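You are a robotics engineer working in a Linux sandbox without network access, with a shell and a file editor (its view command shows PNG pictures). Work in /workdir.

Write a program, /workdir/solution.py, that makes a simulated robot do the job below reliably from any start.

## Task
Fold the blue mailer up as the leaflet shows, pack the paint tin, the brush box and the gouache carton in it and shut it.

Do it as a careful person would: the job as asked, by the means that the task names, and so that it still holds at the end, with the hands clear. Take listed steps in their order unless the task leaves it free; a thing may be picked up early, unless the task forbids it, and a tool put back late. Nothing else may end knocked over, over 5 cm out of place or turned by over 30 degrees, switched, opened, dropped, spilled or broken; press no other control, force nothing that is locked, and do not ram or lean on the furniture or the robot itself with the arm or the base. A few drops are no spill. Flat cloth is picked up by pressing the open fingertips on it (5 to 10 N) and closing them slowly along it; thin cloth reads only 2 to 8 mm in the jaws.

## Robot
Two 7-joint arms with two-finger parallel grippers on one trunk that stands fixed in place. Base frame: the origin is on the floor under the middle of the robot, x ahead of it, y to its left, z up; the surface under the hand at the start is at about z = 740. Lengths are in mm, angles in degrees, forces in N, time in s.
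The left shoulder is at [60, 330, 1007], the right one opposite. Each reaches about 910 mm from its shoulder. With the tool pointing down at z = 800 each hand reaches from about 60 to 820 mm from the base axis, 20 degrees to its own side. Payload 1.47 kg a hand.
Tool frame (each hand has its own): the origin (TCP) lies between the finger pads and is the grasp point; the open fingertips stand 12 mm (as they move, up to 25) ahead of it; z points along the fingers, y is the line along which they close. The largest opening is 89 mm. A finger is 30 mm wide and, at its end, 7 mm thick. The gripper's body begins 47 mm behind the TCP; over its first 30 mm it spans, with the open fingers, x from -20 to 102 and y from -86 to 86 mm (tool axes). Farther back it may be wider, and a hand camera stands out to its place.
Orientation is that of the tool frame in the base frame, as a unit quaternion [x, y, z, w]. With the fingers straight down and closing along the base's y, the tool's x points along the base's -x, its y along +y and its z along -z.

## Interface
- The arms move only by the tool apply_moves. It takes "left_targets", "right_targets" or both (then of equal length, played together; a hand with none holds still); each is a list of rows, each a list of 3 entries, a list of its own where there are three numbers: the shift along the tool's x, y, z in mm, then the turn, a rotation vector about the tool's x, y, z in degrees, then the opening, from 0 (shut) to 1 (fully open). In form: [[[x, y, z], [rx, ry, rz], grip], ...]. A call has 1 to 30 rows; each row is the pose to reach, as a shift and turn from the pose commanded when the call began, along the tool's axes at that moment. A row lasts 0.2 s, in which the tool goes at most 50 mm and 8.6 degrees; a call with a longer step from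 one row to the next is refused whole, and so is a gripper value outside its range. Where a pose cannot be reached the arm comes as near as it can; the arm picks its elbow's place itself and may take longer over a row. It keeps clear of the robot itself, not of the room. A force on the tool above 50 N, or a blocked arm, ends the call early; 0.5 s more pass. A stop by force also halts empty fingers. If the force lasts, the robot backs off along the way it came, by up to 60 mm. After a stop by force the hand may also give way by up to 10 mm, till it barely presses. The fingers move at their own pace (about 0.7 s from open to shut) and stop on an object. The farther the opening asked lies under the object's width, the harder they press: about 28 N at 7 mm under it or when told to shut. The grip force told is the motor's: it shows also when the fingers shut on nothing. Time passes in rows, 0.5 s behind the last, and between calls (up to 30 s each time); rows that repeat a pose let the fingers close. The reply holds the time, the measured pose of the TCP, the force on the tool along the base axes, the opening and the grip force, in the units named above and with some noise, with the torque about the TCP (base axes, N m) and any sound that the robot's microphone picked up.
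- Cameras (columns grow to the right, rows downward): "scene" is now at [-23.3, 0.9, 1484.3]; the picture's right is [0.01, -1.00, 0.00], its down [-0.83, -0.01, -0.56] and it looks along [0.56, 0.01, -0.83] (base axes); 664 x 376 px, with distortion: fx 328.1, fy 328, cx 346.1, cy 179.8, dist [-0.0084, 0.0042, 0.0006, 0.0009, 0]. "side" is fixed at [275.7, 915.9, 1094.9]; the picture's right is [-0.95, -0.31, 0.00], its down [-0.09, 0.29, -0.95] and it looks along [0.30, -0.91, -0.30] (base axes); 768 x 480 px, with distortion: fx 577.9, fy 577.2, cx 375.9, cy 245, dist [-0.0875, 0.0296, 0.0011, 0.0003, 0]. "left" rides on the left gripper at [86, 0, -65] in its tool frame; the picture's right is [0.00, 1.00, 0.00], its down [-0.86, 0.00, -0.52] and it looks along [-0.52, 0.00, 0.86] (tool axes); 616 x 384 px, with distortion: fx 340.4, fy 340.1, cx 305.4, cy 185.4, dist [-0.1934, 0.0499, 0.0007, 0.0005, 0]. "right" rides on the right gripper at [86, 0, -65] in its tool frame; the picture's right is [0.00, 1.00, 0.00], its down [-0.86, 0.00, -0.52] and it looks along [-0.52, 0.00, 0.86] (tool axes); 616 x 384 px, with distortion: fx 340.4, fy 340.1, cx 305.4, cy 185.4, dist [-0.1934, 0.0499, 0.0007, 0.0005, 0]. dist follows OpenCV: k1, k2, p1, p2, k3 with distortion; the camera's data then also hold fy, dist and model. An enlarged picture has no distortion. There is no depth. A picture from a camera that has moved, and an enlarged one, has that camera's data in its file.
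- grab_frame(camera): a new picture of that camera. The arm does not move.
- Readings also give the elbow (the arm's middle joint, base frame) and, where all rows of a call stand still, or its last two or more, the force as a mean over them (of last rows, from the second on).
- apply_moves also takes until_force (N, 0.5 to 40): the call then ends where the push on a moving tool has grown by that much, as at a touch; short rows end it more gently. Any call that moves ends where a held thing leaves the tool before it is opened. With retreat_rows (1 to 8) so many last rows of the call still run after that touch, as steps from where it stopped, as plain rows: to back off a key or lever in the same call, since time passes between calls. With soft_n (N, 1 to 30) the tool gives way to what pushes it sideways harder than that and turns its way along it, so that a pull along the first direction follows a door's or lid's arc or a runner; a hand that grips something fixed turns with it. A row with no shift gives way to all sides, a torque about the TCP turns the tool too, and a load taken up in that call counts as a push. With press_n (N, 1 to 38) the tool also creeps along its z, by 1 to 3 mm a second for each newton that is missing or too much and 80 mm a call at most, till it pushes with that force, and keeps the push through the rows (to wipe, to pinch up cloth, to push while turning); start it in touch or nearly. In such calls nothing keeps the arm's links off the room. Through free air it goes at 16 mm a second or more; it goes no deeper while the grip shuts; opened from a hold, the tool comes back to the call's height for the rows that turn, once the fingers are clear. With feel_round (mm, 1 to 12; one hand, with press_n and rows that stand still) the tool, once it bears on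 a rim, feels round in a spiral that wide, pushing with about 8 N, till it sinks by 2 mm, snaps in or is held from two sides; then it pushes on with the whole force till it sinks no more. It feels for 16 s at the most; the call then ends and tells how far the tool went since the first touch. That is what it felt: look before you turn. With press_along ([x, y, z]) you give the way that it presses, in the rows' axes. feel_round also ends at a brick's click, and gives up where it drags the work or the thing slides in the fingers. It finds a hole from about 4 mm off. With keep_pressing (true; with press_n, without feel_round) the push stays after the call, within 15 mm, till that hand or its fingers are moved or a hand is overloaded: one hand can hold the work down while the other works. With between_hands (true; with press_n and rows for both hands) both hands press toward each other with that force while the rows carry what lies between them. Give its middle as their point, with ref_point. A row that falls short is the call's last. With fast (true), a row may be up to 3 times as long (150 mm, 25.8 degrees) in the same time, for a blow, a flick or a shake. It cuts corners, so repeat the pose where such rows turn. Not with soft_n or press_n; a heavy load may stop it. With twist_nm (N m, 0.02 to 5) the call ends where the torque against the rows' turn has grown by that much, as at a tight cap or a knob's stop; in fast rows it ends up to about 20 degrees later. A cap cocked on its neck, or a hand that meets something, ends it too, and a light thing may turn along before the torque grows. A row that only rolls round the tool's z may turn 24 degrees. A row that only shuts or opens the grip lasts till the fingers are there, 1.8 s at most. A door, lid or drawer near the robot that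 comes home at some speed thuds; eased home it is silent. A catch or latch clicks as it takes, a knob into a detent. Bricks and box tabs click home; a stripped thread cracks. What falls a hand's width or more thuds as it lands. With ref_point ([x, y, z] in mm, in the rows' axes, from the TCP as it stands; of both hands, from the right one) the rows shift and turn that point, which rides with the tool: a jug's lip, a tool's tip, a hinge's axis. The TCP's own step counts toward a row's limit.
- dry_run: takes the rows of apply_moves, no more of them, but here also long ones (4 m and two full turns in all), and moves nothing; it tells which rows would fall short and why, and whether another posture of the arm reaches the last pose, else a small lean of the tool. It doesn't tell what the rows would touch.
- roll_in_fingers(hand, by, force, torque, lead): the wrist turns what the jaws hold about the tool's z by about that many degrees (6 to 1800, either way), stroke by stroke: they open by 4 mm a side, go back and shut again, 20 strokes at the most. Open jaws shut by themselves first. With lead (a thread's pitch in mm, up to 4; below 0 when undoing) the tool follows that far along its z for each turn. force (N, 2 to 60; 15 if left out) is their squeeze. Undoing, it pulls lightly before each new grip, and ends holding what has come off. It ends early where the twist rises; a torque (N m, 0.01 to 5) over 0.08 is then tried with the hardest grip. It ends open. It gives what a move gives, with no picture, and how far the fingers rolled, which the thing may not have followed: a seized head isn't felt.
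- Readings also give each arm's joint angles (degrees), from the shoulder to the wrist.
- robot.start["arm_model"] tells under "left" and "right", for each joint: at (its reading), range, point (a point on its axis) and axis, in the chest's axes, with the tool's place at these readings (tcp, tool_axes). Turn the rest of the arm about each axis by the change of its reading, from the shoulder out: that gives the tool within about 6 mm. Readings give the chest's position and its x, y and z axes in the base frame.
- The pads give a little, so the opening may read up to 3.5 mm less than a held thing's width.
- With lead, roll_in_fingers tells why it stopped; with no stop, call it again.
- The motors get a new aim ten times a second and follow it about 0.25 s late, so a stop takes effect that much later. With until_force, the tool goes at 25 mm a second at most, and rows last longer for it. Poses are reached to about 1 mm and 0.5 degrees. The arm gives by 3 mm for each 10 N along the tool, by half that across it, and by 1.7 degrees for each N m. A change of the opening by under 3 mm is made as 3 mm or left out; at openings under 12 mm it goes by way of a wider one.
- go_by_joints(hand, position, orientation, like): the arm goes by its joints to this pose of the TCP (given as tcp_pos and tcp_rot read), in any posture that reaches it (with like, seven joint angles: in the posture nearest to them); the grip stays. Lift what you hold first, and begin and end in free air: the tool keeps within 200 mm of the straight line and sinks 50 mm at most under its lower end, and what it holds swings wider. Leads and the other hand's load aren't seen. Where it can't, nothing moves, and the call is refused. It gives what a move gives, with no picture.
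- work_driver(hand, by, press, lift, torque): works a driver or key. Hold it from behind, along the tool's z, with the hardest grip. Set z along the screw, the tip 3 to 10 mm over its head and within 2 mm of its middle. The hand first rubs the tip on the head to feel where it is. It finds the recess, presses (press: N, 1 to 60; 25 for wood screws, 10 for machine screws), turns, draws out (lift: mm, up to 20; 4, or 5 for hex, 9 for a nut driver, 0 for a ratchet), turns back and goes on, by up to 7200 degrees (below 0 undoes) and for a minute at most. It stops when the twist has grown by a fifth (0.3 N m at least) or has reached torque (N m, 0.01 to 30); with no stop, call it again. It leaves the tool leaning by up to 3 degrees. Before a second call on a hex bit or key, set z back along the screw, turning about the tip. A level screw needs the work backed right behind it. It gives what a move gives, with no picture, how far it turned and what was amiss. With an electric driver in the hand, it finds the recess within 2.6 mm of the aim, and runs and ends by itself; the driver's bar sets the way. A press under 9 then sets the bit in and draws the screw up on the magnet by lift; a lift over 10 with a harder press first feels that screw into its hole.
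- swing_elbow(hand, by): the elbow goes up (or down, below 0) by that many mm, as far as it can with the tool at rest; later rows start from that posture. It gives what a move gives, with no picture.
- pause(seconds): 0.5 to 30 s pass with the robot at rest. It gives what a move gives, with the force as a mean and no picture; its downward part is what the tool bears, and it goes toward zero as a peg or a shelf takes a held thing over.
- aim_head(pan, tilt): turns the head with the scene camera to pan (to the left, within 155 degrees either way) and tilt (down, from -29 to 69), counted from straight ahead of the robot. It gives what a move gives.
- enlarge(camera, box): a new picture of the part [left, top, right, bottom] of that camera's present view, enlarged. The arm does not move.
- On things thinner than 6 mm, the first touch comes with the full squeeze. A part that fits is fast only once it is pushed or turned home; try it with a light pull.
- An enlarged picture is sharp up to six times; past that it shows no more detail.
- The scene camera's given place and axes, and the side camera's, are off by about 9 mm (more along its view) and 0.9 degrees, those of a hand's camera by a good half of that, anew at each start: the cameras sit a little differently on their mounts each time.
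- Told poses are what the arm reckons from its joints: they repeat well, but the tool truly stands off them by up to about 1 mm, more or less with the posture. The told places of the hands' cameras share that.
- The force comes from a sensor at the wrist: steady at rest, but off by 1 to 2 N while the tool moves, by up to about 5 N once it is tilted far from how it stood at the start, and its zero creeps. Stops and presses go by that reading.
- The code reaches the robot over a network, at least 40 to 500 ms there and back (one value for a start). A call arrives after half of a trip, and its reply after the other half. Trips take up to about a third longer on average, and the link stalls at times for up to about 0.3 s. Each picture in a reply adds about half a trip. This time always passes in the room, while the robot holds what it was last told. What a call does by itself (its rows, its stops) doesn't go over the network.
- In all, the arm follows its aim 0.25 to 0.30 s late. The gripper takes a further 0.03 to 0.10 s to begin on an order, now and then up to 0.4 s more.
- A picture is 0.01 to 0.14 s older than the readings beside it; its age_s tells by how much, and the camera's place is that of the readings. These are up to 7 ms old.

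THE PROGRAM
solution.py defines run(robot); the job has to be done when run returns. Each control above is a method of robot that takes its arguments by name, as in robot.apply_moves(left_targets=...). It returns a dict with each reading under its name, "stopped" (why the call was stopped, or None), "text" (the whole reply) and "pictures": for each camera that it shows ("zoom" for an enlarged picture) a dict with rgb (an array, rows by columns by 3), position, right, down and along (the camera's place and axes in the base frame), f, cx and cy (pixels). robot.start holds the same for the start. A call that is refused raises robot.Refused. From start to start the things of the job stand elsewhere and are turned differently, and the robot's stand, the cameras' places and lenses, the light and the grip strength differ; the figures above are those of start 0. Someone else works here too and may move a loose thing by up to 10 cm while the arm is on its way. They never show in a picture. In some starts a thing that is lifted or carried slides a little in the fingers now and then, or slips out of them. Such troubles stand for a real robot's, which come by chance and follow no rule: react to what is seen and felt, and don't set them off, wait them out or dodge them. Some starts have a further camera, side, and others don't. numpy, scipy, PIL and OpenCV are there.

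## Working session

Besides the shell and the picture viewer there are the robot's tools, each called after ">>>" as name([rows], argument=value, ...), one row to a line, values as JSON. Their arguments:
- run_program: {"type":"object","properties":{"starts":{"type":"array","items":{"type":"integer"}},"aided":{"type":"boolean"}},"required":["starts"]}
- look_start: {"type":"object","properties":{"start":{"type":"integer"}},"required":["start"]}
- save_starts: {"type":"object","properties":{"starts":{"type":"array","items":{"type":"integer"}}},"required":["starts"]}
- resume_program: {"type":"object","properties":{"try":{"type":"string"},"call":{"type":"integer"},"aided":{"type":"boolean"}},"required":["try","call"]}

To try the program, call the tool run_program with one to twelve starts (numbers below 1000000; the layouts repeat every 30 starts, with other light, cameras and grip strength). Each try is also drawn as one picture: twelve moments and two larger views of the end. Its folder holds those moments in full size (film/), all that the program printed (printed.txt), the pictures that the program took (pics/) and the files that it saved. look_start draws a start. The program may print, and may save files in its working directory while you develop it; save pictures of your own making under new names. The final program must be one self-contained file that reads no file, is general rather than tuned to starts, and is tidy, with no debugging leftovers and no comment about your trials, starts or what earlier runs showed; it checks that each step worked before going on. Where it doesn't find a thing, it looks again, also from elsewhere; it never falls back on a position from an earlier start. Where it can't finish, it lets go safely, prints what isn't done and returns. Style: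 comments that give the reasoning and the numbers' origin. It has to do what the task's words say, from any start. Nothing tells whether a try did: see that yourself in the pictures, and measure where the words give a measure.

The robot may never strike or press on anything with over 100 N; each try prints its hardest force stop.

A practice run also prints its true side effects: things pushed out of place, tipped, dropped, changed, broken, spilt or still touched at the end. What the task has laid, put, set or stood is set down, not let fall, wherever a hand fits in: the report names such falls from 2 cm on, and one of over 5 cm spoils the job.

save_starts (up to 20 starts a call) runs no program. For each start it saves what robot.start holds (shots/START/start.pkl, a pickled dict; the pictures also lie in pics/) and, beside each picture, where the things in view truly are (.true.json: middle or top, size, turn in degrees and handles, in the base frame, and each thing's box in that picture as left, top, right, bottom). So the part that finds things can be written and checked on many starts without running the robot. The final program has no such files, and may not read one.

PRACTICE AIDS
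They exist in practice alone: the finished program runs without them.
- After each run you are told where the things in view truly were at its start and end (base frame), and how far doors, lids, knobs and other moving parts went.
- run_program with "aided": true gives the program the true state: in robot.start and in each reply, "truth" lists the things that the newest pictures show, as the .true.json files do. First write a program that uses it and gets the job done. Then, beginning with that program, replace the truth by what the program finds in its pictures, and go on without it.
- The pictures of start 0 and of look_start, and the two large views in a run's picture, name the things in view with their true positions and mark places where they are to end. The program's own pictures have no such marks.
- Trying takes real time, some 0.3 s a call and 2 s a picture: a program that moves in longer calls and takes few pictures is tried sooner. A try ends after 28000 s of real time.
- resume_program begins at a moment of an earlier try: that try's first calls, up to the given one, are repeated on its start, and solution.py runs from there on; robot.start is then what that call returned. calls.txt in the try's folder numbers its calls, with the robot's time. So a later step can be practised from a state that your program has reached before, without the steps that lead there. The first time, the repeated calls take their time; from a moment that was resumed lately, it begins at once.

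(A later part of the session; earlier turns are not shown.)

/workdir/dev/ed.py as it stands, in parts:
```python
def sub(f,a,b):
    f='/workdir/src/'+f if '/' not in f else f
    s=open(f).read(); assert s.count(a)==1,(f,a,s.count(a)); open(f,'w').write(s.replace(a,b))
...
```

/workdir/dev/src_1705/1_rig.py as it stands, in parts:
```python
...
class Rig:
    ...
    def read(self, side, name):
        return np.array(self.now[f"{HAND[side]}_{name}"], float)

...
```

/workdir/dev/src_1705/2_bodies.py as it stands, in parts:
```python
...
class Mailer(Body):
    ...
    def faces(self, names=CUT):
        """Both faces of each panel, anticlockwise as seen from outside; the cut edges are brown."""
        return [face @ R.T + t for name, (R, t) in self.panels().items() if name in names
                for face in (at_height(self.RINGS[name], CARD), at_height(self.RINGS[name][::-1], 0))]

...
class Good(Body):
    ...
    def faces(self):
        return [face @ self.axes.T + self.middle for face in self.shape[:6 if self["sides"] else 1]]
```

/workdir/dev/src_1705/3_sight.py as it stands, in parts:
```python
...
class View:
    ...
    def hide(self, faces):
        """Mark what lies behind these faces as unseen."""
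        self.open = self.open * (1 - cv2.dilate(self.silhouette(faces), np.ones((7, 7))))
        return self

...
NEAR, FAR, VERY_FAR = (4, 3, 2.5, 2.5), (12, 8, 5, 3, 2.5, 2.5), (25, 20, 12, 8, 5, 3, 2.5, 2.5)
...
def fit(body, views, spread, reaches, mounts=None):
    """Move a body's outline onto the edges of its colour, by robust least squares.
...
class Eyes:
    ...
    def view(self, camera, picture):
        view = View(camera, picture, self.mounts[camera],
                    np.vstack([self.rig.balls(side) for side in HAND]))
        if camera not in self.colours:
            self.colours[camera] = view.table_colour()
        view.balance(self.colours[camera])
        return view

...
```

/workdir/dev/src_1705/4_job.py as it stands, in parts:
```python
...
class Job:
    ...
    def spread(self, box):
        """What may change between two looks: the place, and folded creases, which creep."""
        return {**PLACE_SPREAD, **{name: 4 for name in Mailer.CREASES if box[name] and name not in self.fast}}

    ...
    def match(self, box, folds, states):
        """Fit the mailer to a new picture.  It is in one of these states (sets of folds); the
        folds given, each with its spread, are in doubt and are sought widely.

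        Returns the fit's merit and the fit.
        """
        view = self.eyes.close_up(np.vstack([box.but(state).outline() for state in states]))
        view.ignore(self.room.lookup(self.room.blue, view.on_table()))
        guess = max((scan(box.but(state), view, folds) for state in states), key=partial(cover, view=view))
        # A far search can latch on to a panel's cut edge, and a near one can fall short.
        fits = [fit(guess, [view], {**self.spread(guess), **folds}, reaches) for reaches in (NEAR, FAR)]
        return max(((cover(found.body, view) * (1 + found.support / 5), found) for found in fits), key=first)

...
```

```bash
cd /workdir; export OMP_NUM_THREADS=1; python3 - <<'P'
exec(open('dev/ed.py').read())
sub('4_job.py','''        # A far search can latch on to a panel's cut edge, and a near one can fall short.
        fits = [fit(guess, [view], {**self.spread(guess), **folds}, reaches) for reaches in (NEAR, FAR)]
''','''        spread = {**self.spread(guess), **folds}
        # A far search can latch on to a panel's cut edge, and a near one can fall short.
        fits = [fit(guess, [view], spread, reaches) for reaches in (NEAR, FAR)]
        if 40 < guess["front"] < 80 and max(found.support for found in fits) < 0.8:
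            # Seen edge on, the front wall shows its brown cut edge where the blue should end.
            view.hide(guess.faces(["front", "left front ear", "right front ear"]))
            fits.append(fit(guess, [view], spread, NEAR))
''')
P
cat src/3_sight.py; cat dev/edgeon.py
```

```text
# ------------------------------------------------------------------------------------- sight

def tint(rgb, colour):
    """How much of a colour there is: as an amount that mixes linearly at edges, and as a share.

    rgb is relative to the table's colour, which takes out the light and the camera's cast.  The
    share does not depend on shade; it is about 1 on the thing and about 0 elsewhere.
    """
    r, g, b = cv2.split(rgb)
    level = (r + g + b) / 3 + 0.03
    if colour in ("white", "paper"):
        # Paper has 3 % less green than the table; where it is lit, it is a sixth brighter too.
        amount, hue = np.minimum(np.minimum(r, g), b), ((r + b) / 2 - g) / level
        if colour == "white":
            return amount, amount + np.clip(4 * hue, 0, 0.25)
        pale = np.clip((0.32 - np.abs(b - r) / level) / 0.14, 0, 1)        # unlike the wood and the card
        share = pale * np.clip(cv2.GaussianBlur(hue * pale, (0, 0), 1) / 0.025, 0, 1)
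        return share, share
    amount, none, full = {"blue": (b - r, 0.1, 0.55), "red": (r - g, 0.25, 0.8),
                          "green": (g - (r + b) / 2, 0.04, 0.22)}[colour]
    return amount, np.clip((amount / level - none) / (full - none), 0, 1)


def sample(image, pixels, outside=0):
    pixels = pixels.astype(np.float32)
    return cv2.remap(image, pixels[..., 0], pixels[..., 1], cv2.INTER_LINEAR,
                     borderMode=cv2.BORDER_CONSTANT, borderValue=outside)


def table_grid(x, y, cell, z=TABLE):
    """A level grid of points over these ranges; rows run along x."""
    xs, ys = np.meshgrid(np.arange(*x, cell), np.arange(*y, cell), indexing="ij")
    return np.dstack([xs, ys, np.full(xs.shape, z)])


class View:
    """A picture with its camera, and with what the robot itself hides in it marked."""

    def __init__(self, camera, picture, mount, robot_balls):
        self.camera = camera
        self.raw = picture["rgb"].astype(np.float32)
        self.told = (np.array(picture["position"], float),
                     np.column_stack([picture["right"], picture["down"], picture["along"]]))
        self.focal = vec(picture["f"], picture.get("fy", picture["f"]))
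        self.centre = vec(picture["cx"], picture["cy"])
        self.lens = np.array(picture.get("dist", np.zeros(5)), float)
        self.remount(mount)
        rows, columns = self.raw.shape[:2]
        pixels = np.dstack(np.meshgrid(np.arange(1.5, columns, 4), np.arange(1.5, rows, 4)))
        flat = cv2.undistortPoints(((pixels - self.centre) / self.focal).reshape(-1, 1, 2), np.eye(3), self.lens)
        rays = at_height(flat[:, 0], 1).reshape(*pixels.shape[:2], 3) @ self.axes.T
        self.rays = rays / np.linalg.norm(rays, axis=2)[..., None]       # those of every fourth pixel
        self.open = np.pad(np.ones((rows - 6, columns - 6), np.float32), 3)       # 0 where unseen
        offsets = robot_balls[:, :3] - self.position
        tangent = (offsets ** 2).sum(axis=1) - (robot_balls[:, 3] + 3) ** 2
        apart = tangent > 25 ** 2                     # leaves out the camera's own bracket
        self.ignore((self.rays @ offsets[apart].T > np.sqrt(tangent[apart])).any(axis=2))
        self.balance(vec(1, 1, 1))

    def ignore(self, rays):
        """Mark the parts of the picture that these rays pass as unseen."""
        self.open = self.open * cv2.resize(1 - rays.astype(np.float32), self.open.shape[::-1])

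    def on_table(self):
        """Where the rays meet the plane of the table."""
        return self.position + self.rays * (TABLE - self.position[2]) / np.minimum(self.rays[..., 2:], -0.1)

    def remount(self, mount):
        """Correct the told camera by a shift and a turn along its own axes."""
        position, axes = self.told
        self.position = position + axes @ mount[:3]
        self.axes = axes @ Rotation.from_rotvec(np.radians(mount[3:])).as_matrix()

    def balance(self, table_colour):
        self.rgb = cv2.GaussianBlur(self.raw, (0, 0), 0.7) / table_colour.astype(np.float32)
        self.tints = {}

    def table_colour(self):
        """The commonest hue on the table top is the table's own."""
        pixels = self.project(table_grid((400, 850), (-450, 550), 6))
        smooth = cv2.GaussianBlur(self.raw, (0, 0), 1.5)
        colours = sample(smooth, pixels)[sample(self.open, pixels) > 0.99] + 1
        r, g, b = np.log(colours).T
        hue = np.column_stack([(b - r) / 3, g - (r + b) / 2])
        # Whatever the cast, the blue card and the goods are far more colourful than the table.
        pale = (np.abs(hue[:, 0] + 0.05) < 0.13) & (np.abs(hue[:, 1] - 0.05) < 0.08)
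        middle = np.median(hue[pale], axis=0)
        for reach in (0.06, 0.04, 0.03):
            near = np.linalg.norm(hue - middle, axis=1) < reach
            middle = hue[near].mean(axis=0)
        return np.median(colours[near], axis=0)

    def tint(self, colour):
        if colour not in self.tints:
            self.tints[colour] = tint(self.rgb, colour)
        return self.tints[colour]

    def depth(self, points):
        return np.maximum((points - self.position) @ self.axes[:, 2], 20)

    def project(self, points):
        xy = ((points - self.position) @ self.axes[:, :2]) / self.depth(points)[..., None]
        xy = np.clip(xy, -2.5, 2.5)
        x, y = xy[..., 0], xy[..., 1]
        k1, k2, p1, p2, k3 = self.lens
        r2 = x * x + y * y
        radial = 1 + r2 * (k1 + r2 * (k2 + r2 * k3))
        bent = np.stack([x * radial + 2 * p1 * x * y + p2 * (r2 + 2 * x * x),
                         y * radial + 2 * p2 * x * y + p1 * (r2 + 2 * y * y)], axis=-1)
        return self.centre + self.focal * bent

    def shown(self, faces):
        """The indices of the faces turned to the camera."""
        found = []
        for i, face in enumerate(faces):
            n = len(face) // 3
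            if np.cross(face[n] - face[0], face[2 * n] - face[0]) @ (self.position - face[0]) > 0:
                found.append(i)
        return found

    def silhouette(self, faces):
        mask = np.zeros(self.open.shape, np.uint8)
        for i in self.shown(faces):
            cv2.fillPoly(mask, [np.round(self.project(faces[i]) * 8).astype(np.int32)], 1, shift=3)
        return mask

    def hide(self, faces):
        """Mark what lies behind these faces as unseen."""
        self.open = self.open * (1 - cv2.dilate(self.silhouette(faces), np.ones((7, 7))))
        return self

    def rim(self, faces):
        """The pieces of the faces' outlines that bound the silhouette and are in plain view.

        Returns the indices of each piece's two ends among all points, and its outward normal.
        """
        firsts = np.cumsum([0] + [len(face) for face in faces])
        pairs = [np.column_stack([index, np.roll(index, -1)]) for index in
                 (np.arange(firsts[i], firsts[i + 1]) for i in self.shown(faces))]
        pairs = np.vstack(pairs + [np.zeros((0, 2), int)])
        ends = self.project(np.vstack(faces))[pairs]
        middle, along = ends.mean(axis=1), ends[:, 1] - ends[:, 0]
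        length = np.linalg.norm(along, axis=1)
        normal = along[:, ::-1] * (-1, 1) / np.maximum(length, 1e-6)[:, None]
        if not len(pairs):
            return pairs, normal
        mask = self.silhouette(faces).astype(np.float32)
        probe = middle[:, None] + normal[:, None] * vec(-3, 2, 4, 7)[:, None]
        inside = sample(mask, probe)
        keep = ((length > 1.5) & (inside[:, 0] > 0.5) & (inside[:, 1:].max(axis=1) < 0.5)
                & (sample(self.open, probe).min(axis=1) > 0.99))
        return pairs[keep], normal[keep]

    def edges(self, colour, pixels, normals, reach):
        """How far along each normal the colour ends, in pixels; NaN where it does not."""
        amount, share = self.tint(colour)
        offsets = np.arange(-reach - 3, reach + 3.1, 0.5)
        line = pixels[:, None] + normals[:, None] * offsets[:, None]
        aside = 1.5 * normals[:, None, ::-1] * (-1, 1)
        amount, share = (sum(sample(image, line + k * aside) for k in (-1, 0, 1)) / 3
                         for image in (amount, share))
        fall = amount[:, 4:-8] - amount[:, 8:-4]
        sound = ((share[:, :-12] - share[:, 12:] > (0.1 if colour == "white" else 0.4))
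                 & (sample(self.open, line)[:, 6:-6] > 0.99))
        offsets = offsets[6:-6]
        best = np.argmax(fall * sound * np.exp(-(offsets / reach) ** 2 / 2), axis=1)
        rows = np.arange(len(best))[:, None]
        near = np.clip(best[:, None] + np.arange(-3, 4), 0, len(offsets) - 1)
        weight = np.maximum(fall[rows, near] - fall[rows, best[:, None]] / 2, 0) + 1e-9
        found = (weight * offsets[near]).sum(axis=1) / weight.sum(axis=1)
        return np.where(sound[rows[:, 0], best] & (fall[rows[:, 0], best] > 0.02), found, np.nan)


Fit = namedtuple("Fit", "body support doubt")

NEAR, FAR, VERY_FAR = (4, 3, 2.5, 2.5), (12, 8, 5, 3, 2.5, 2.5), (25, 20, 12, 8, 5, 3, 2.5, 2.5)
MOUNT_SPREAD = vec(8, 8, 8, 0.8, 0.8, 0.8)      # how far a camera may sit off its told place


def fit(body, views, spread, reaches, mounts=None):
    """Move a body's outline onto the edges of its colour, by robust least squares.

    spread gives the values that may change, each with how far it is likely to be off.  reaches
    are the mm within which edges are sought, round by round.  With mounts, those cameras'
    corrections are fitted too, in place.  The result tells the share of the outline that lies on
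    an edge, and how uncertain each value is.
    """
    names, cameras = list(spread), list(mounts or ())
    scale = np.concatenate([[spread[name] for name in names]] + [MOUNT_SPREAD for _ in cameras])
    values = expected = np.concatenate([[body[name] for name in names]] + [mounts[camera] for camera in cameras])

    def pixels(values):
        faces = body.but(dict(zip(names, values))).faces()
        points = np.vstack(faces)
        for view in views:
            if view.camera in cameras:
                view.remount(values[len(names) + 6 * cameras.index(view.camera):][:6])
        return faces, points, [view.project(points) for view in views]

    for reach in reaches:
        nudged = [pixels(values + 0.01 * row)[2] for row in np.eye(len(values))]
        faces, points, now = pixels(values)
        slopes, misses = [np.zeros((0, len(values)))], [np.zeros(0)]
        for k, view in enumerate(views):
            pairs, normals = view.rim(faces)
            if len(pairs):
                middle = now[k][pairs].mean(axis=1)
                size = view.depth(points[pairs[:, 0]]) / view.focal[0]          # mm per pixel
                found = view.edges(body.colour, middle, normals, max(3, round(reach / np.median(size))))
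                moves = [((other[k][pairs].mean(axis=1) - middle) * normals).sum(axis=1) for other in nudged]
                misses.append(found * size)
                slopes.append(np.array(moves).T * size[:, None] / 0.01)
        slopes, misses = np.vstack(slopes), np.concatenate(misses)
        seen = ~np.isnan(misses)
        A, b, step = slopes[seen], misses[seen], np.zeros(len(values))
        for _ in range(4):
            # Neighbouring pieces share their errors, so each counts as good to 2 mm only.
            weight = (1 + ((b - A @ step) / (reach / 3)) ** 2) ** -2 / 2 ** 2
            normal = A.T @ (A * weight[:, None]) + np.diag(scale ** -2.0)
            step = np.linalg.solve(normal, A.T @ (weight * b) + (expected - values) / scale ** 2)
        values = values + step
    pixels(values)
    for i, camera in enumerate(cameras):
        mounts[camera] = values[len(names) + 6 * i:][:6]
    support = (np.abs(b - A @ step) < 1.8).sum() / max(len(misses), 20)
    doubt = dict(zip(names, np.sqrt(np.diag(np.linalg.inv(normal)))))
    return Fit(body.but(dict(zip(names, values))), support, doubt)


def search(body, view, x, y, turns, allowed=None):
    """The place within these ranges, at one of these yaws, where the body's colour matches best.

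    Picture and silhouette are both laid flat on the table, where a shift of the body is nearly a
    shift of its silhouette.  Returns the body there, and its contrast with the band round it.
    """
    small = isinstance(body, Good)
    cell, half = (2, 100) if small else (4, 480)
    z = body["z"] + body.height / 2 if small else TABLE
    pixels = view.project(table_grid((x[0] - half, x[1] + half), (y[0] - half, y[1] + half), cell, z))
    known = sample(view.open, pixels)
    share = sample(view.tint(body.colour)[1], pixels) * known
    stencil = view.project(table_grid((body["x"] - half, body["x"] + half),
                                      (body["y"] - half, body["y"] + half), cell, z))
    best = (-1, body)
    for yaw in turns:
        inner = sample(view.silhouette(body.but(dict(yaw=yaw)).faces()).astype(np.float32), stencil)
        band = cv2.dilate(inner, np.ones((9, 9))) - inner
        means = []
        for mask in (inner, band):
            count = cv2.matchTemplate(known, mask, cv2.TM_CCORR)
            means.append(cv2.matchTemplate(share, mask, cv2.TM_CCORR) / np.maximum(count, 1))
            means.append(count / max(mask.sum(), 1))
        # What is mostly hidden must not win on the strength of a small part.
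        score = (means[0] - means[2]) * np.minimum(1, 1.5 * np.minimum(means[1], means[3]))
        centres = table_grid((x[0], x[1] + 2 * cell), (y[0], y[1] + 2 * cell), cell)
        if allowed:
            score = score * allowed(centres[:score.shape[0], :score.shape[1]])
        i, j = np.unravel_index(np.argmax(score), score.shape)
        if score[i, j] > best[0]:
            best = (score[i, j], body.but(dict(x=centres[i, j, 0], y=centres[i, j, 1], yaw=float(yaw))))
    return best[1], best[0]


def cover(body, view):
    """The area within a body's silhouette that has its colour, less the area that has not (mm2)."""
    inside = view.silhouette(body.faces()) > 0
    size = view.depth(body.place.origin) / view.focal[0]
    return ((2 * view.tint(body.colour)[1][inside] - 1) * view.open[inside]).sum() * size ** 2


def scan(start, view, spread):
    """Try each of the spread's values over a wide range, for what covers most of the colour.

    A panel that is hidden or seen edge on can always pick up 100 mm2 or so of stray colour, so a
    large change has to gain twice that.
    """
    body, steps = start, np.linspace(-3, 3, 19)
    for name in list(spread) * 2:
        tries = [body.but({name: start[name] + spread[name] * step}) for step in steps]
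        price = 40 * steps ** 2 + 200 * (np.abs(spread[name] * steps) > 7)
        body = tries[np.argmax([cover(other, view) for other in tries] - price)]
    return body


class Room:
    """The table top from the head camera: where it ends, and what else stands on it."""

    CELL, X, Y = 5, (100, 1300), (-800, 1000)

    def __init__(self, views, box):
        self.grid = table_grid(self.X, self.Y, self.CELL)
        shown, bare, blue, card = np.zeros((4, *self.grid.shape[:2]), bool)
        for view in views:               # the arms hide other parts in each
            pixels = view.project(self.grid)
            r, g, b = cv2.split(np.log(sample(cv2.GaussianBlur(view.rgb, (0, 0), 1.2), pixels) + 0.01))
            seen = sample(view.open, pixels) > 0.99
            shown |= seen
            # Shadows shift the table's hue between blue and red, but leave its green.
            bare |= seen & (np.abs(b - r) < 0.25) & (np.abs(g - (r + b) / 2 - 0.01) < 0.037)
            blue |= seen & (sample(view.tint("blue")[1], pixels) > 0.3)
            card |= sample(view.silhouette(box.faces()).astype(np.float32), pixels) > 0
        bare = cv2.morphologyEx(bare.astype(np.uint8), cv2.MORPH_OPEN, np.ones((5, 5)))
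        card = cv2.dilate(card.astype(np.uint8), np.ones((5, 5)))
        # The leaflet has pictures of the mailer, which must not be taken for its parts.
        blue = cv2.morphologyEx(blue * (1 - (bare | card)), cv2.MORPH_OPEN, np.ones((2, 2)))
        self.blue = cv2.dilate(blue, np.ones((5, 5)))
        _, labels, sizes, _ = cv2.connectedComponentsWithStats(bare | card)
        top = bare * (labels == 1 + np.argmax(sizes[1:, cv2.CC_STAT_AREA]))
        table = cv2.fillConvexPoly(np.zeros_like(top), cv2.convexHull(cv2.findNonZero(top)), 1)
        # A table leg can pass for its top, so the near edge is the line that most columns agree on.
        columns = np.flatnonzero(top.sum(axis=0) > 40)
        slope, row = theilslopes(np.argmax((top | card)[:, columns], axis=0), columns, method="joint")[:2]
        table[np.arange(table.shape[0])[:, None] < row + slope * np.arange(table.shape[1])] = 0
        self.inside = self.CELL * (cv2.distanceTransform(table, cv2.DIST_L2, 5)
                                   - cv2.distanceTransform(1 - table, cv2.DIST_L2, 5))
        # Shadows on the wall can pass for table, so the nearer estimates of its right end count.
        self.right_end = self.Y[0] + self.CELL * np.percentile(np.argmax(table[65:130], axis=1), 75)
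        taken = shown & (self.inside > 20) & (bare == 0) & (card == 0)
        self.taken = cv2.morphologyEx(taken.astype(np.uint8), cv2.MORPH_OPEN, np.ones((7, 7)))
        self.free = self.CELL * (cv2.distanceTransform(1 - self.taken, cv2.DIST_L2, 5)
                                 - cv2.distanceTransform(self.taken, cv2.DIST_L2, 5))
        # One picture tells no heights: what hides the table's far edge is taken to be tall.
        count, labels = cv2.connectedComponents(self.taken)
        far = (self.inside < 30) & (self.grid[..., 0] > 800)
        tall = np.isin(labels, [label for label in range(1, count) if (far & (labels == label)).sum() > 40])
        self.low = (self.inside > 0) & (cv2.dilate(tall.astype(np.uint8), np.ones((9, 9))) == 0)
        points = self.grid[::8, ::8]
        self.balls = np.vstack([at_height(points[cells[::8, ::8] > 0] + UP * w, 30)
                                for cells, top in ((self.taken, 60), (tall, 420)) for w in range(0, top + 1, 60)])

    def lookup(self, image, points):
        cells = np.round((points[..., :2] - (self.X[0], self.Y[0])) / self.CELL).astype(int)
        cells = np.clip(cells, 0, np.array(image.shape) - 1)
        return image[cells[..., 0], cells[..., 1]]


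def viewpoint(target, azimuth, lean, distance):
    """The hand that shows its camera a target, from that side and leaning away by so much.

    The camera looks 31 degrees inward from the tool's z.  The fingers fill the foot of its
    picture, so the target is put 12 degrees above the middle.
    """
    out = vec(cos(azimuth), sin(azimuth), 0)
    camera = target + distance * (out * sin(19 + lean) + UP * cos(19 + lean))
    return BASE.pose(BASE.local(camera), -out * sin(lean) - UP * cos(lean), out, None, HAND_CAMERA)


class Eyes:
    """Takes pictures, with each camera's mounting error and colour cast taken out."""

    def __init__(self, rig):
        self.rig = rig
        self.mounts = {camera: np.zeros(6) for camera in ("scene", "left", "right")}
        self.colours = {}
        self.head = None                  # the head camera's whole view, to aim enlargements by

    def view(self, camera, picture):
        view = View(camera, picture, self.mounts[camera],
                    np.vstack([self.rig.balls(side) for side in HAND]))
        if camera not in self.colours:
            self.colours[camera] = view.table_colour()
        view.balance(self.colours[camera])
        return view

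    def grab(self, camera):
        view = self.view(camera, self.rig.call("grab_frame", camera=camera)["pictures"][camera])
        if camera == "scene":
            self.head = view
        return view

    def close_up(self, points, margin=45):
        """The head camera's view of these points, enlarged."""
        self.head.remount(self.mounts["scene"])
        pixels = self.head.project(points)
        size = vec(*self.head.raw.shape[1::-1])
        low, high = pixels.min(axis=0), pixels.max(axis=0)
        margin *= self.head.focal[0] / self.head.depth(points).mean()
        half = size * np.clip(((high - low + 2 * margin) / size).max(), 0.2, 0.99) / 2
        middle = np.clip((low + high) / 2, half, size - half)
        box = [int(c) for c in (*(middle - half), *(middle + half))]
        return self.view("scene", self.rig.call("enlarge", camera="scene", box=box)["pictures"]["zoom"])
exec(open('/workdir/dev/lib.py').read())
rows=[]
for p in sorted(sum((glob.glob(f'/workdir/runs/{k}_*/look_*.pkl') for k in sys.argv[1:]),[])):
    D=load(p)
    if D['kind']!='blue' or len(D['views'])>1 or not 40<D['prior']['front']<80: continue
    D,V,prior,found=getlook(p); v=V[0]; m=D['truth']['blue mailer']
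    R,t=prior.panels()['front']; c=R@vec(0,-95,1.5)+t; ang=math.degrees(math.asin(unit(v.position-c)@R[:,2]))
    def best(v): return max((fit(prior,[v],D['spread'],r) for r in (NEAR,FAR)),key=lambda f:cover(f.body,v)*(1+f.support/5))
    a=best(v); v.hide(prior.faces(['front']+[n for n in ('left front ear','right front ear') if abs(prior[n])<20])); b=best(v)
    e=lambda f:(*(vec(f.body['x']-m['centre'][0],f.body['y']-m['centre'][1],0)@prior.place.R)[:2],f.body['yaw']-m['yaw'],f.support*10)
    fresh=m['at']>=D['n']-1; rows.append((*e(a),*e(b)))
    if np.abs(np.subtract(e(a),e(b))[:3]).max()>0.9 or b.support<0.8 or a.support<0.8: print(p[14:],f'{ang:.0f}',vec(*e(a)),vec(*e(b)),'' if fresh else 'old',flush=True)
A=np.array(rows); print(len(A),'mean',A.mean(0),'sd',A.std(0),'min',A.min(0),'max',A.max(0))
```

```bash
cd /workdir; sed -n 1,60p src/1_rig.py; grep -n "hide(" src/*.py; grep -n "failures" src/*.py
```

```text
"""Fold a die-cut mailer, pack three goods in it and shut it, with two arms.

The mailer weighs under a newton and its creases are far stiffer than its grip on the table, so
one hand always holds it while the other folds.  Folded card springs back: a crease keeps about
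0.63 of (fold - 8 degrees) after some seconds, so every panel is folded well past its place.

A jointed model of the mailer is fitted to the pictures before and after each step.  The fit says
where to go and whether the step worked; a step that did not is tried again.

Lengths are in mm, angles in degrees, forces in N.
"""
import itertools
import math
import re
from collections import namedtuple
from contextlib import suppress
from functools import partial

import cv2
import numpy as np
from scipy.spatial.transform import Rotation
from scipy.stats import theilslopes


class Trouble(Exception):
    """A step did not go as meant; the hands let go and it may be tried again."""


class Refusal(Trouble):
    """The robot refused a call, and nothing has moved."""


class OutOfReach(Trouble):
    """An arm does not get to where it is needed."""


# ---------------------------------------------------------------------------------- geometry

TABLE = 740.0
UP = np.array([0.0, 0.0, 1.0])
DOWN = -UP
LEFT, RIGHT = -1, 1                  # a side is also the sign of the mailer's u on that side
HAND = {LEFT: "left", RIGHT: "right"}

FULL = 88.8                          # the largest opening, as it reads
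TIP = 24.0                           # shut fingertips stand this far ahead of the TCP
PAD = 6.3                            # a fingertip's thickness
PAD_HALF = 15.0                      # and half its width
HAND_CAMERA = (86, 0, -65)           # its place in the tool's frame

# A pose of a hand: the TCP, the tool's axes as columns, the opening.  None leaves a part as it is.
Pose = namedtuple("Pose", "p R gap")
STAY = Pose(None, None, None)


def sin(angle):
    return math.sin(math.radians(angle))


def cos(angle):
src/3_sight.py:129:    def hide(self, faces):
src/4_job.py:73:            view.hide(guess.faces(["front", "left front ear", "right front ear"]))
src/6_pack.py:104:    view.hide(job.box.faces(["front", "right outer wall"] if inside and wide.camera == "right" else ["front"]))
src/4_job.py:39:        self.failures = 0                # of the present step
src/4_job.py:97:        hand's from above.  After two failures the head's comes last, since it may have misled."""
src/4_job.py:99:        for target in order if self.failures < 2 else order[1:] + order[:1]:
src/6_pack.py:463:        for failures in range(TRIES):
src/6_pack.py:464:            job.failures = failures
```

```bash
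cd /workdir; cat src/5_fold.py
```

```text
# ------------------------------------------------------------------------------ folding the tray

def survey(job):
    """Find the flat mailer, and what else is on the table."""
    rig, eyes = job.rig, job.eyes
    wide = [eyes.grab("scene")]                  # each picture shows what an arm hides in another
    rig.call("aim_head", pan=3, tilt=54)
    for side in (RIGHT, LEFT):
        rig.park(side)
    for view in job.lookouts():
        wide.append(view)
        box, contrast = search(Mailer(500, 150, -90), view, (250, 750), (-200, 550), range(-180, 180, 10))
        if contrast > 0.4:
            break
    else:
        raise Trouble("the mailer is not to be seen")
    job.box = fit(box, [view], PLACE_SPREAD, VERY_FAR).body
    job.room = Room(wide, job.box)
    rig.things = lambda: [job.box.balls(), job.room.balls]
    wide.append(job.true_up(LEFT, ((95, 15, 60), (10, 0, 0), (-85, -5, -60)), dict(x=30, y=30, yaw=5), VERY_FAR))
    for view in wide:
        view.remount(eyes.mounts[view.camera])
    job.room = Room(wide, job.box)
    rig.arms[RIGHT].bound = min(rig.arms[RIGHT].bound, job.room.right_end + 45)


def bearing(place, u, toward, lean, facing, w):
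    """Shut fingers on the base.  They lean out of the other hand's way, and bear on the long edge
    of the lower fingertip."""
    out = vec(sin(toward), cos(toward), 0)
    return place.pose((u, 35, w), -out * sin(lean) + DOWN * cos(lean), facing * np.cross(UP, out), 0,
                      (0, PAD * facing, TIP))


def pushing(place, u, facing, v, w, lean=0):
    """Shut fingers that push toward the back; the point is the tip of the leading one."""
    return place.pose((u, v, w), vec(0, sin(lean), -cos(lean)), vec(facing, 0, 0), 0, (0, -PAD * facing, TIP))


def on_edge(push, angle, overlap=0):
    """On the front wall's edge, and reaching down past it by so much.  The hand leans more and
    more, which in the end clears the wall's top."""
    lean = np.interp(angle, (6, 15, 40, 90), (0, 8, 14, 25))
    slant = min(lean, 90 - angle)                # of the finger, or of the wall once that is steeper
    return push(-HALF_V - WALL * cos(angle) - MID * sin(angle) + overlap * sin(slant),
                WALL * sin(angle) - overlap * cos(slant), lean)


def front_way(push):
    return [push(-142, 85), push(-142, 25), push(-138, 0), push(-142, 35, 12),
            *(on_edge(push, a, 12) for a in (35, 70, 105)), push(-130, 55), push(-135, 105)]


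def share_front(job):
    """Which hand is to fold the front wall, and how both hands are to stand.

    Returns the score, that hand's side, the two hands' pose functions, and the balls that the
    folding arm sweeps.
    """
    rig, place, best = job.rig, job.box.place, (-99,)
    for side, u, facing in itertools.product(HAND, (45, -45), (1, -1)):
        push = partial(pushing, place, u, facing)
        fold = rig.plan(side, front_way(push))
        footing = job.room.lookup(job.room.inside, place.world((u, -145, 0)))      # it starts on the table
        merit = min(fold.score, footing) - 8 * (side == job.lifter)      # after a failure, rather the other hand
        if merit > best[0]:
            swept = np.vstack([rig.arms[side].balls(q, 0) for q in fold.postures[2:-1]])
            for toward, lean, camera in ((-90 * side, 8, -side), (-90 * side, 25, -side), (-45 * side, 25, -side),
                                         (0, 15, 1), (0, 15, -1)):
                bear = partial(bearing, place, u, toward, lean, camera)
                score = min(rig.plan(-side, [bear(70), bear(3)], swept).score, merit) - lean / 15
                if score > best[0]:
                    best = (score, side, push, bear, swept)
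    return best


def push_back(job):
    """Push the flat mailer away from the robot, with one hand against each side flap."""
    rig, place = job.rig, job.box.place
    for by in range(100, 0, -10):
        goal = Place(*place.world((0, by, 0))[:2], place.yaw)
        if goal.x < 570 and job.room_at(goal, job.shape()) > 10:
            break
    else:
        return
    ways = {}
    for side in HAND:
        # The tips stay 2 mm up: dragged over the table, they would dig in.
        corners = ((-77, 70), (-77, 20), (-77, 2), (by - HALF_V, 2), (by - 77, 10), (by - 77, 70))
        ways[side] = max(([pushing(place, 205 * side, facing, *corner) for corner in corners] for facing in (1, -1)),
                         key=lambda way: rig.plan(side, way).score)
        rig.fly(side, *ways[side])
    rig.move({side: way[1:2] for side, way in ways.items()})
    job.confirm(place)
    rig.move({side: [way[2], STAY, way[3], STAY, *way[4:]] for side, way in ways.items()}, step=7)
    job.box = job.box.at(goal)
    rig.park_both()
    job.look()


def lift_edge(rig, place, folder, push, unloaded):
    """Push shut fingertips against the flat front wall's edge, and lift that by friction.

    The edge takes 3.5 N to lift and friction is 0.45, so the push has to be 8 N and is better
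    twice that.  But it must not pass what the other hand holds, by its own pull and through the
    table's friction (0.42): the sheet would jerk away under it.
    """
    holder = -folder
    rig.touch(folder, push(-138, -15))
    table = place.local(rig.spot(folder))[2]
    for pull in (0, 10):
        rig.exert({holder: unloaded[holder] + place.R @ (0, pull, 29)})
    held = (rig.read(holder, "force") - unloaded[holder]) @ place.R @ (0, 1, 0.42)
    for lift, share in enumerate((0.9, 1, 0.85, 1)):
        rig.go(folder, push(-136, table - 1), push(-127, table - 1), STAY, STAY, step=2.5)
        down = 3                                 # the tips are rounded: off the table, they climb the card
        if lift % 2 and place.local(rig.spot(folder))[1] < -141:
            # Met so early, the edge stands some mm up, at a step in the finger's back: go higher.
            rig.go(folder, push(-138, table), push(-138, table + 4), push(-127, table + 4), STAY, STAY, step=2.5)
            down = 0
        rig.exert({folder: unloaded[folder] + place.R @ (0, -share * held, down)})
        lead = vec(*(rig.told[folder].p - on_edge(push, 0).p)[:2], table + 3)       # keeps that push
        rig.go(folder, *(shifted(on_edge(push, a), lead) for a in range(5, 41, 5)), *wait(1), step=2.5)
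        borne = np.linalg.norm(rig.read(folder, "force") - unloaded[folder])
        rig.go(folder, push(-142, 35, 12), push(-142, 7, 10), step=10)
        if borne > 2:                            # else the edge has slipped off the fingers
            return
    raise Trouble("the front wall's edge does not come up")


def fold_front(job):
    """One hand bears on the base.  The other lifts the front wall's edge, which then stays some
    20 mm up, takes it from lower down and sweeps the wall over."""
    rig = job.rig
    if job.look({"front": 20})["front"] > 42:
        return
    rig.move({side: [jaws(0)] for side in HAND})
    share = share_front(job)
    if share[0] < 7:                             # too near a shoulder, or the table's edge
        push_back(job)
        share = share_front(job)
    if share[0] < -10:
        raise Trouble("the mailer lies out of reach")
    _, folder, push, bear, swept = share
    holder, place, flat = -folder, job.box.place, job.box["front"] < 14

    way = front_way(push)
    rig.fly(folder, *way)
    rig.go(folder, way[1])
    rig.fly(holder, bear(70), bear(3), other=swept)
    rig.go(holder, bear(25))
    job.confirm(place)
    rig.move({holder: [bear(10), STAY, STAY], folder: [push(-138, 7)]})
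    unloaded = {side: rig.read(side, "force") for side in HAND}
    rig.touch(holder, bear(-12))
    if flat:
        job.lifter = folder
        lift_edge(rig, place, folder, push, unloaded)
    rig.exert({holder: unloaded[holder] + place.R @ (0, 4, 17)})       # the sweep takes only 5 N
    rig.go(folder, push(-134, 7, 10), *(on_edge(push, a, 12) for a in range(25, 106, 5)), *wait(3), step=6)
    job.expect({"front": job.front_at_rest})
    rig.go(folder, way[-2], step=15, turn=5)
    rig.go(holder, bear(30), bear(70))
    rig.park(holder)
    rig.go(folder, way[-1])
    rig.park(folder)
    if job.look({"front": 20})["front"] < 42:
        raise Trouble(f"the front wall stands at {job.box['front']:.0f} degrees only")


def lid_axes(slope):
    """Along the lid away from its crease, and out of its inner face."""
    return vec(0, cos(slope), sin(slope)), vec(0, -sin(slope), cos(slope))


def on_lid(s, slope, back=90):
    """The point of the lid's middle line that is s from its crease."""
    return vec(0, HALF_V + WALL * cos(back), MID + WALL * sin(back)) + s * lid_axes(slope)[0]


def on_wing(place, side, at, slope, fold, r, slant, facing, gap=None):
    """Fingers astride a wing, their tips r out from its crease abreast of a point of the lid.

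    The hand slants toward the lid's far edge, and its camera faces that edge or (-1) the near one.
    """
    along, inward = lid_axes(slope)
    out = vec(side * cos(fold), 0, 0) + inward * sin(fold)
    return place.pose(at + (side * WING_U, 0, 0) + r * out, -out * cos(slant) - along * sin(slant),
                      facing * along, gap)


def steering(place, back, slope=None, fold=None, gap=None):
    """The left hand on the lid's wing.  The lid soon stands up, and stays above the back wall.

    The grip is near the lid's crease: twice as far out, the torque would prise the jaws open.
    """
    slope = np.interp(back, (0, 40, 110, 158), (0, 85, 90, 105)) if slope is None else slope
    fold = np.interp(back, (15, 45), (40, 0)) if fold is None else fold
    return on_wing(place, LEFT, on_lid(42, slope, back), slope, fold, 19, 15, 1, gap)


BACK_STATION = Station(Place(450, 245, -66), RIGHT, [(-240, 130), (-240, 260)], lambda place: [
    (LEFT, [shifted(steering(place, 0), place.R @ (-90, 0, 80)), *(steering(place, a) for a in (0, 40, 110, 158))])])


def fold_back(job):
    """The back wall has no free edge, so it is steered by the lid's left wing.

    To stay upright it has to be folded to 158 degrees.
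    """
    rig = job.rig
    folds = {"back": 10, "lid": 10, "left wing": 15}
    states = [{"back": back, "lid": lid, "left back ear": ears, "right back ear": ears}
              for back, lid, ears in ((0, 0, 0), (42, 28, 0), (80, -4, -5), (86, -14, -26))]
    job.hold(BACK_STATION, folds, states)
    hold, box = job.held, job.look(folds, states)
    if box["back"] > 78:
        return
    place = box.place
    pinch = partial(steering, place)

    def scoop(gap, by=(0, 0, 0)):
        # The lower finger's pad stays where the wing is to come to lie, 40 degrees up.
        return shifted(pinch(0, gap=gap), place.R @ (by + max(gap / 2 - MID, 0) * vec(sin(40), 0, cos(40))))

    rising = [pinch(back) for back in np.linspace(min(box["back"] + 5, 110), 110, 22)]
    over = [pinch(back) for back in np.linspace(116, 158, 8)]
    if box["back"] < 20:
        # The holder lifts the whole sheet, and lays its wing down on the lower finger.
        rig.fly(LEFT, scoop(40, (-90, 0, 80)), scoop(40), *rising[::3], over[-1])
        rig.move({RIGHT: [hold.pose(job.front_at_rest + 3, lift=60)], LEFT: [scoop(40, (-90, 0, -2))]})
        rig.go(LEFT, scoop(40, (-25, 0, -2)), step=15)
        rig.move({RIGHT: [hold.pose(95, 45)], LEFT: [scoop(40)]}, step=10)
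        rig.go(LEFT, scoop(27), scoop(18), STAY, scoop(0)._replace(gap=None))
    else:
        start = pinch(box["back"], box.slope, box["left wing"], 45)
        rig.fly(LEFT, drawn_back(start, 90), start, *rising[::3], over[-1])
        rig.move({RIGHT: [hold.pose(95, 45)], LEFT: [drawn_back(start, 60), start, STAY]}, step=20)
    rig.grip(LEFT, "the lid's wing", CARD)
    job.expect({"back": 60, "lid": 0})
    rig.go(LEFT, *rising, STAY, turn=6)
    rig.go(RIGHT, hold.pose(57, 45))                # out of the way of the lid
    rig.go(LEFT, *over, STAY, STAY, turn=6)
    # The arm gives under the crease's force: make up for it, but stay under 28 N.
    crease = over[-1].R.T @ (place.world(on_lid(0, 0, 158) + (-WING_U, 0, 0)) - over[-1].p)
    for _ in range(2):
        rig.pause(4)
        short = place.local(rig.spot(LEFT, crease))[2] - on_lid(0, 0, 158)[2]
        more = min(short, 0.8 * (28 - rig.read(LEFT, "force")[2]))
        if more > 1:
            rig.go(LEFT, shifted(rig.told[LEFT], more * DOWN), STAY, step=4)
    rig.pause(4)
    # On the way back the wing is bent the other way, which takes out the set that it got.
    rig.go(LEFT, pinch(135, 100, 0), pinch(120, 95, 0), pinch(105, 85, 0), pinch(90, 76, -25), *wait(1.2),
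           pinch(90, 78, 0), STAY)
    rig.go(RIGHT, hold.pose())
    rig.release(LEFT, 50)
    rig.go(LEFT, drawn_back(rig.told[LEFT], 110))
    if job.look({"back": 5, "lid": 6, "left wing": 8}, states[1:])["back"] < 78:
        raise Trouble(f"the back wall stands at {job.box['back']:.0f} degrees only")


def leaning(place, side, u, v, w, lean, gap=0):
    """A hand that leans outward, with its jaws across a side wall and its camera to the front.

    The point, with u counted toward that side, is the tip of the inner finger's back.
    """
    return place.pose((side * u, v, w), vec(-side * sin(lean), 0, -cos(lean)), vec(0, -1, 0), gap,
                      (0, side * (gap / 2 + PAD), tip_ahead(gap)))


def ear_way(place, side, wall):
    """In behind an ear, round its upright crease to 125 degrees, and out again."""
    end, behind = (1, -54) if wall == "back" else (-1, -26)      # folding the back wall bent its ears back
    return [leaning(place, side, EAR_U + out, end * (HALF_V + MID - inward), w, 46) for out, inward, w in (
        (100, behind, 90), (100, behind, 50), (70, behind, 17), (36, behind, 17),
        (40, -10, 17), (35, 17, 17), (19, 33, 17), (1, 40, 17), (-15, 44, 17), (-32, 44, 17),
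        (20, 40, 17), (100, 40, 60))]


def side_way(place, side):
    """Under a side flap, up with it, and over with its inner wall: three lists of poses."""
    def finger(u, w, lean=50, gap=0):
        return leaning(place, side, u, -15, w, lean, gap)

    under = [finger(275, 90), finger(275, 60), finger(270, 12), finger(232, 12)]
    up = [finger(HALF_U + 128 * cos(a) + MID * sin(a), MID + 128 * sin(a)) for a in range(10, 91, 10)]
    # On the way over, the hand rights itself and opens, so that it comes down astride the wall.
    over = [finger(100 - 48 * sin(a), 75 + 48 * cos(a), 50 * (1 - a / 90), min(a, 75)) for a in range(0, 91, 15)]
    return under, up, over + [finger(55, 55, 0, 75), finger(55, 32, 0, 75)]


def pressing(place, side, w, lean=20, gap=None):
    """Astride a side wall.  Leaning back by 20 degrees, the hand has the edge of its palm on the
    wall's top when the fingertips are at w = 14."""
    return place.pose((99 * side, -35, w), vec(0, -sin(lean), -cos(lean)), vec(0, -1, 0), gap)


def side_station(side, wish):
    return Station(wish, -side, [(358 * side, -60), (358 * side, 30), (260 * side, 140)], lambda place: [
        (side, sum(side_way(place, side), [])[::3] + [pressing(place, side, 10)]),
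        *((side, ear_way(place, side, wall)[::3]) for wall in ("back", "front"))])


SIDE_STATIONS = {LEFT: side_station(LEFT, Place(430, 230, -112)), RIGHT: side_station(RIGHT, Place(475, 300, -112))}


def ears_of(side):
    return {f"{HAND[side]} {wall} ear": wall for wall in ("back", "front")}


def ears_out(box, side):
    """From 50 degrees on, the head camera sees an ear too nearly edge on to tell its fold."""
    return {ear: wall for ear, wall in ears_of(side).items() if box[ear] < 42}


def fold_ears(job, side):
    """Folded to 135 degrees, an ear stays at about 80."""
    rig = job.rig
    job.hold(SIDE_STATIONS[side])
    rig.go(side, jaws(0))
    for ear, wall in ears_out(job.box, side).items():
        way = ear_way(job.box.place, side, wall)
        rig.fly(side, *way)
        rig.go(side, *way[1:4], STAY)
        rig.go(side, *way[4:-2], step=10)
        rig.pause(6)
        rig.go(side, *way[-2:])
        job.expect({ear: 80})
    rig.park(side)
    if ears_out(job.look(dict.fromkeys(ears_of(side), 35)), side):
        raise Trouble("an ear still stands out")


def roll_side(job, side):
    """Raise the outer wall and roll the inner one down over the ears; the hand ends astride both."""
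    rig = job.rig
    level, place = job.held.pose(), job.box.place
    under, up, over = side_way(place, side)
    rig.go(side, jaws(0))
    rig.fly(side, *under, *up[::4], *over[::2], pressing(place, side, 10))
    # The holder rolls the tray by 5 degrees about its far side, to let the finger under the flap.
    roll, pivot = turned(place.R[:, 1], -5 * side), place.world((-side * HALF_U, 0, 0))
    rig.move({side: under[1:3], -side: [Pose(pivot + roll @ (level.p - pivot), roll @ level.R, None)]})
    rig.go(side, under[3], step=20)
    rig.go(-side, level)
    rig.go(side, *up, STAY, step=15)
    rig.go(side, *over[:-2], STAY, step=12)
    rig.go(side, over[-2], STAY, over[-1], STAY, step=8)


def recapture_side(job, side):
    """Right a wall that has sprung open again with the outer finger, and then bring the inner
    finger down on its inner wall."""
    place, angle = job.box.place, job.box[f"{HAND[side]} outer wall"]

    def righting(a, r=52, lean=50):
        gap = min(75, 50 / cos(lean) - PAD)
        return leaning(place, side, HALF_U + r * cos(a) + MID * sin(a) - (gap + PAD) * cos(lean), -15,
                       MID + r * sin(a) + (gap + PAD) * sin(lean), lean, gap)

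    way = ([righting(angle - 12, 150)] + [righting(a) for a in np.linspace(angle - 15, 87, 6)]
           + [righting(87, lean=lean) for lean in (40, 30, 20, 10, 0)] + side_way(place, side)[2][-1:])
    job.rig.go(side, jaws(way[0].gap))
    job.rig.fly(side, *way[::2], pressing(place, side, 10))
    job.rig.go(side, *way[:-1], STAY, way[-1], STAY, step=8)


def lock_side(job, side):
    """Fold a side wall double and push its tabs home in the base's slots."""
    rig = job.rig
    panels = [f"{HAND[side]} {name}" for name in ("outer wall", "wall top", "inner wall")]
    folds = {**dict.fromkeys(panels, 8), **dict.fromkeys(ears_of(side), 20)}
    flat, raised, curled, upright = (dict(zip(panels, angles))
                                     for angles in ((0, 0, 0), (50, 0, 0), (51, 45, 67), (90, 87, 93)))
    job.hold(SIDE_STATIONS[side], folds, (flat, raised, curled, upright))
    box = job.look(folds, (flat, raised, curled, upright))
    if box[panels[0]] < 20 and ears_out(box, side):
        fold_ears(job, side)
    press, clicks = partial(pressing, box.place, side), rig.clicks
    if box[panels[0]] > 80:                      # then its tabs have caught already, if only just
        clicks -= 2
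        rig.go(side, jaws(30))
        rig.fly(side, press(120, 0), press(14))
        rig.go(side, press(25, 0), step=20)
    else:
        (recapture_side if box[panels[2]] > 35 else roll_side)(job, side)
    rig.go(side, jaws(30), STAY, jaws(18), STAY)
    for squeeze in (8, 6, 9):
        # Squeezed to its 9.5 mm, the double wall has its tabs over the slots.  They go in under
        # 18 N on its top, and the fingers' friction takes up about as much again.
        rig.go(side, press(18), STAY, step=6, turn=5)
        rig.go(side, jaws(3), *wait(1))
        if rig.opening(side) < 6.5:
            raise Trouble("the side wall is not between the fingers")
        rig.go(side, jaws(squeeze), *wait(0.6))
        for w in range(12, -24, -4):
            rig.go(side, press(w), STAY, step=2)
            if rig.clicks >= clicks + 2 or np.linalg.norm(rig.read(side, "force")) > 38:
                break
        rig.go(side, press(15), STAY, step=5)
        rig.go(side, jaws(16))
        if rig.clicks >= clicks + 2:
            job.locked.add(side)
            job.expect({"back": 88})
            rig.go(side, press(-14), step=1.5, until_force=32)      # the click comes before the top is level
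            break
    rig.go(side, press(20), jaws(27), press(25, 0), step=10, turn=5)
    rig.go(side, *(shifted(press(25, 0), box.place.R @ by) for by in ((0, 0, 60), (50 * side, -20, 110))))
    rig.park(side)
    if job.look({name: 5 for name in panels}, (curled, upright))[panels[0]] < 80:
        job.locked.discard(side)
    if side not in job.locked:
        raise Trouble("the tabs did not click home")
```

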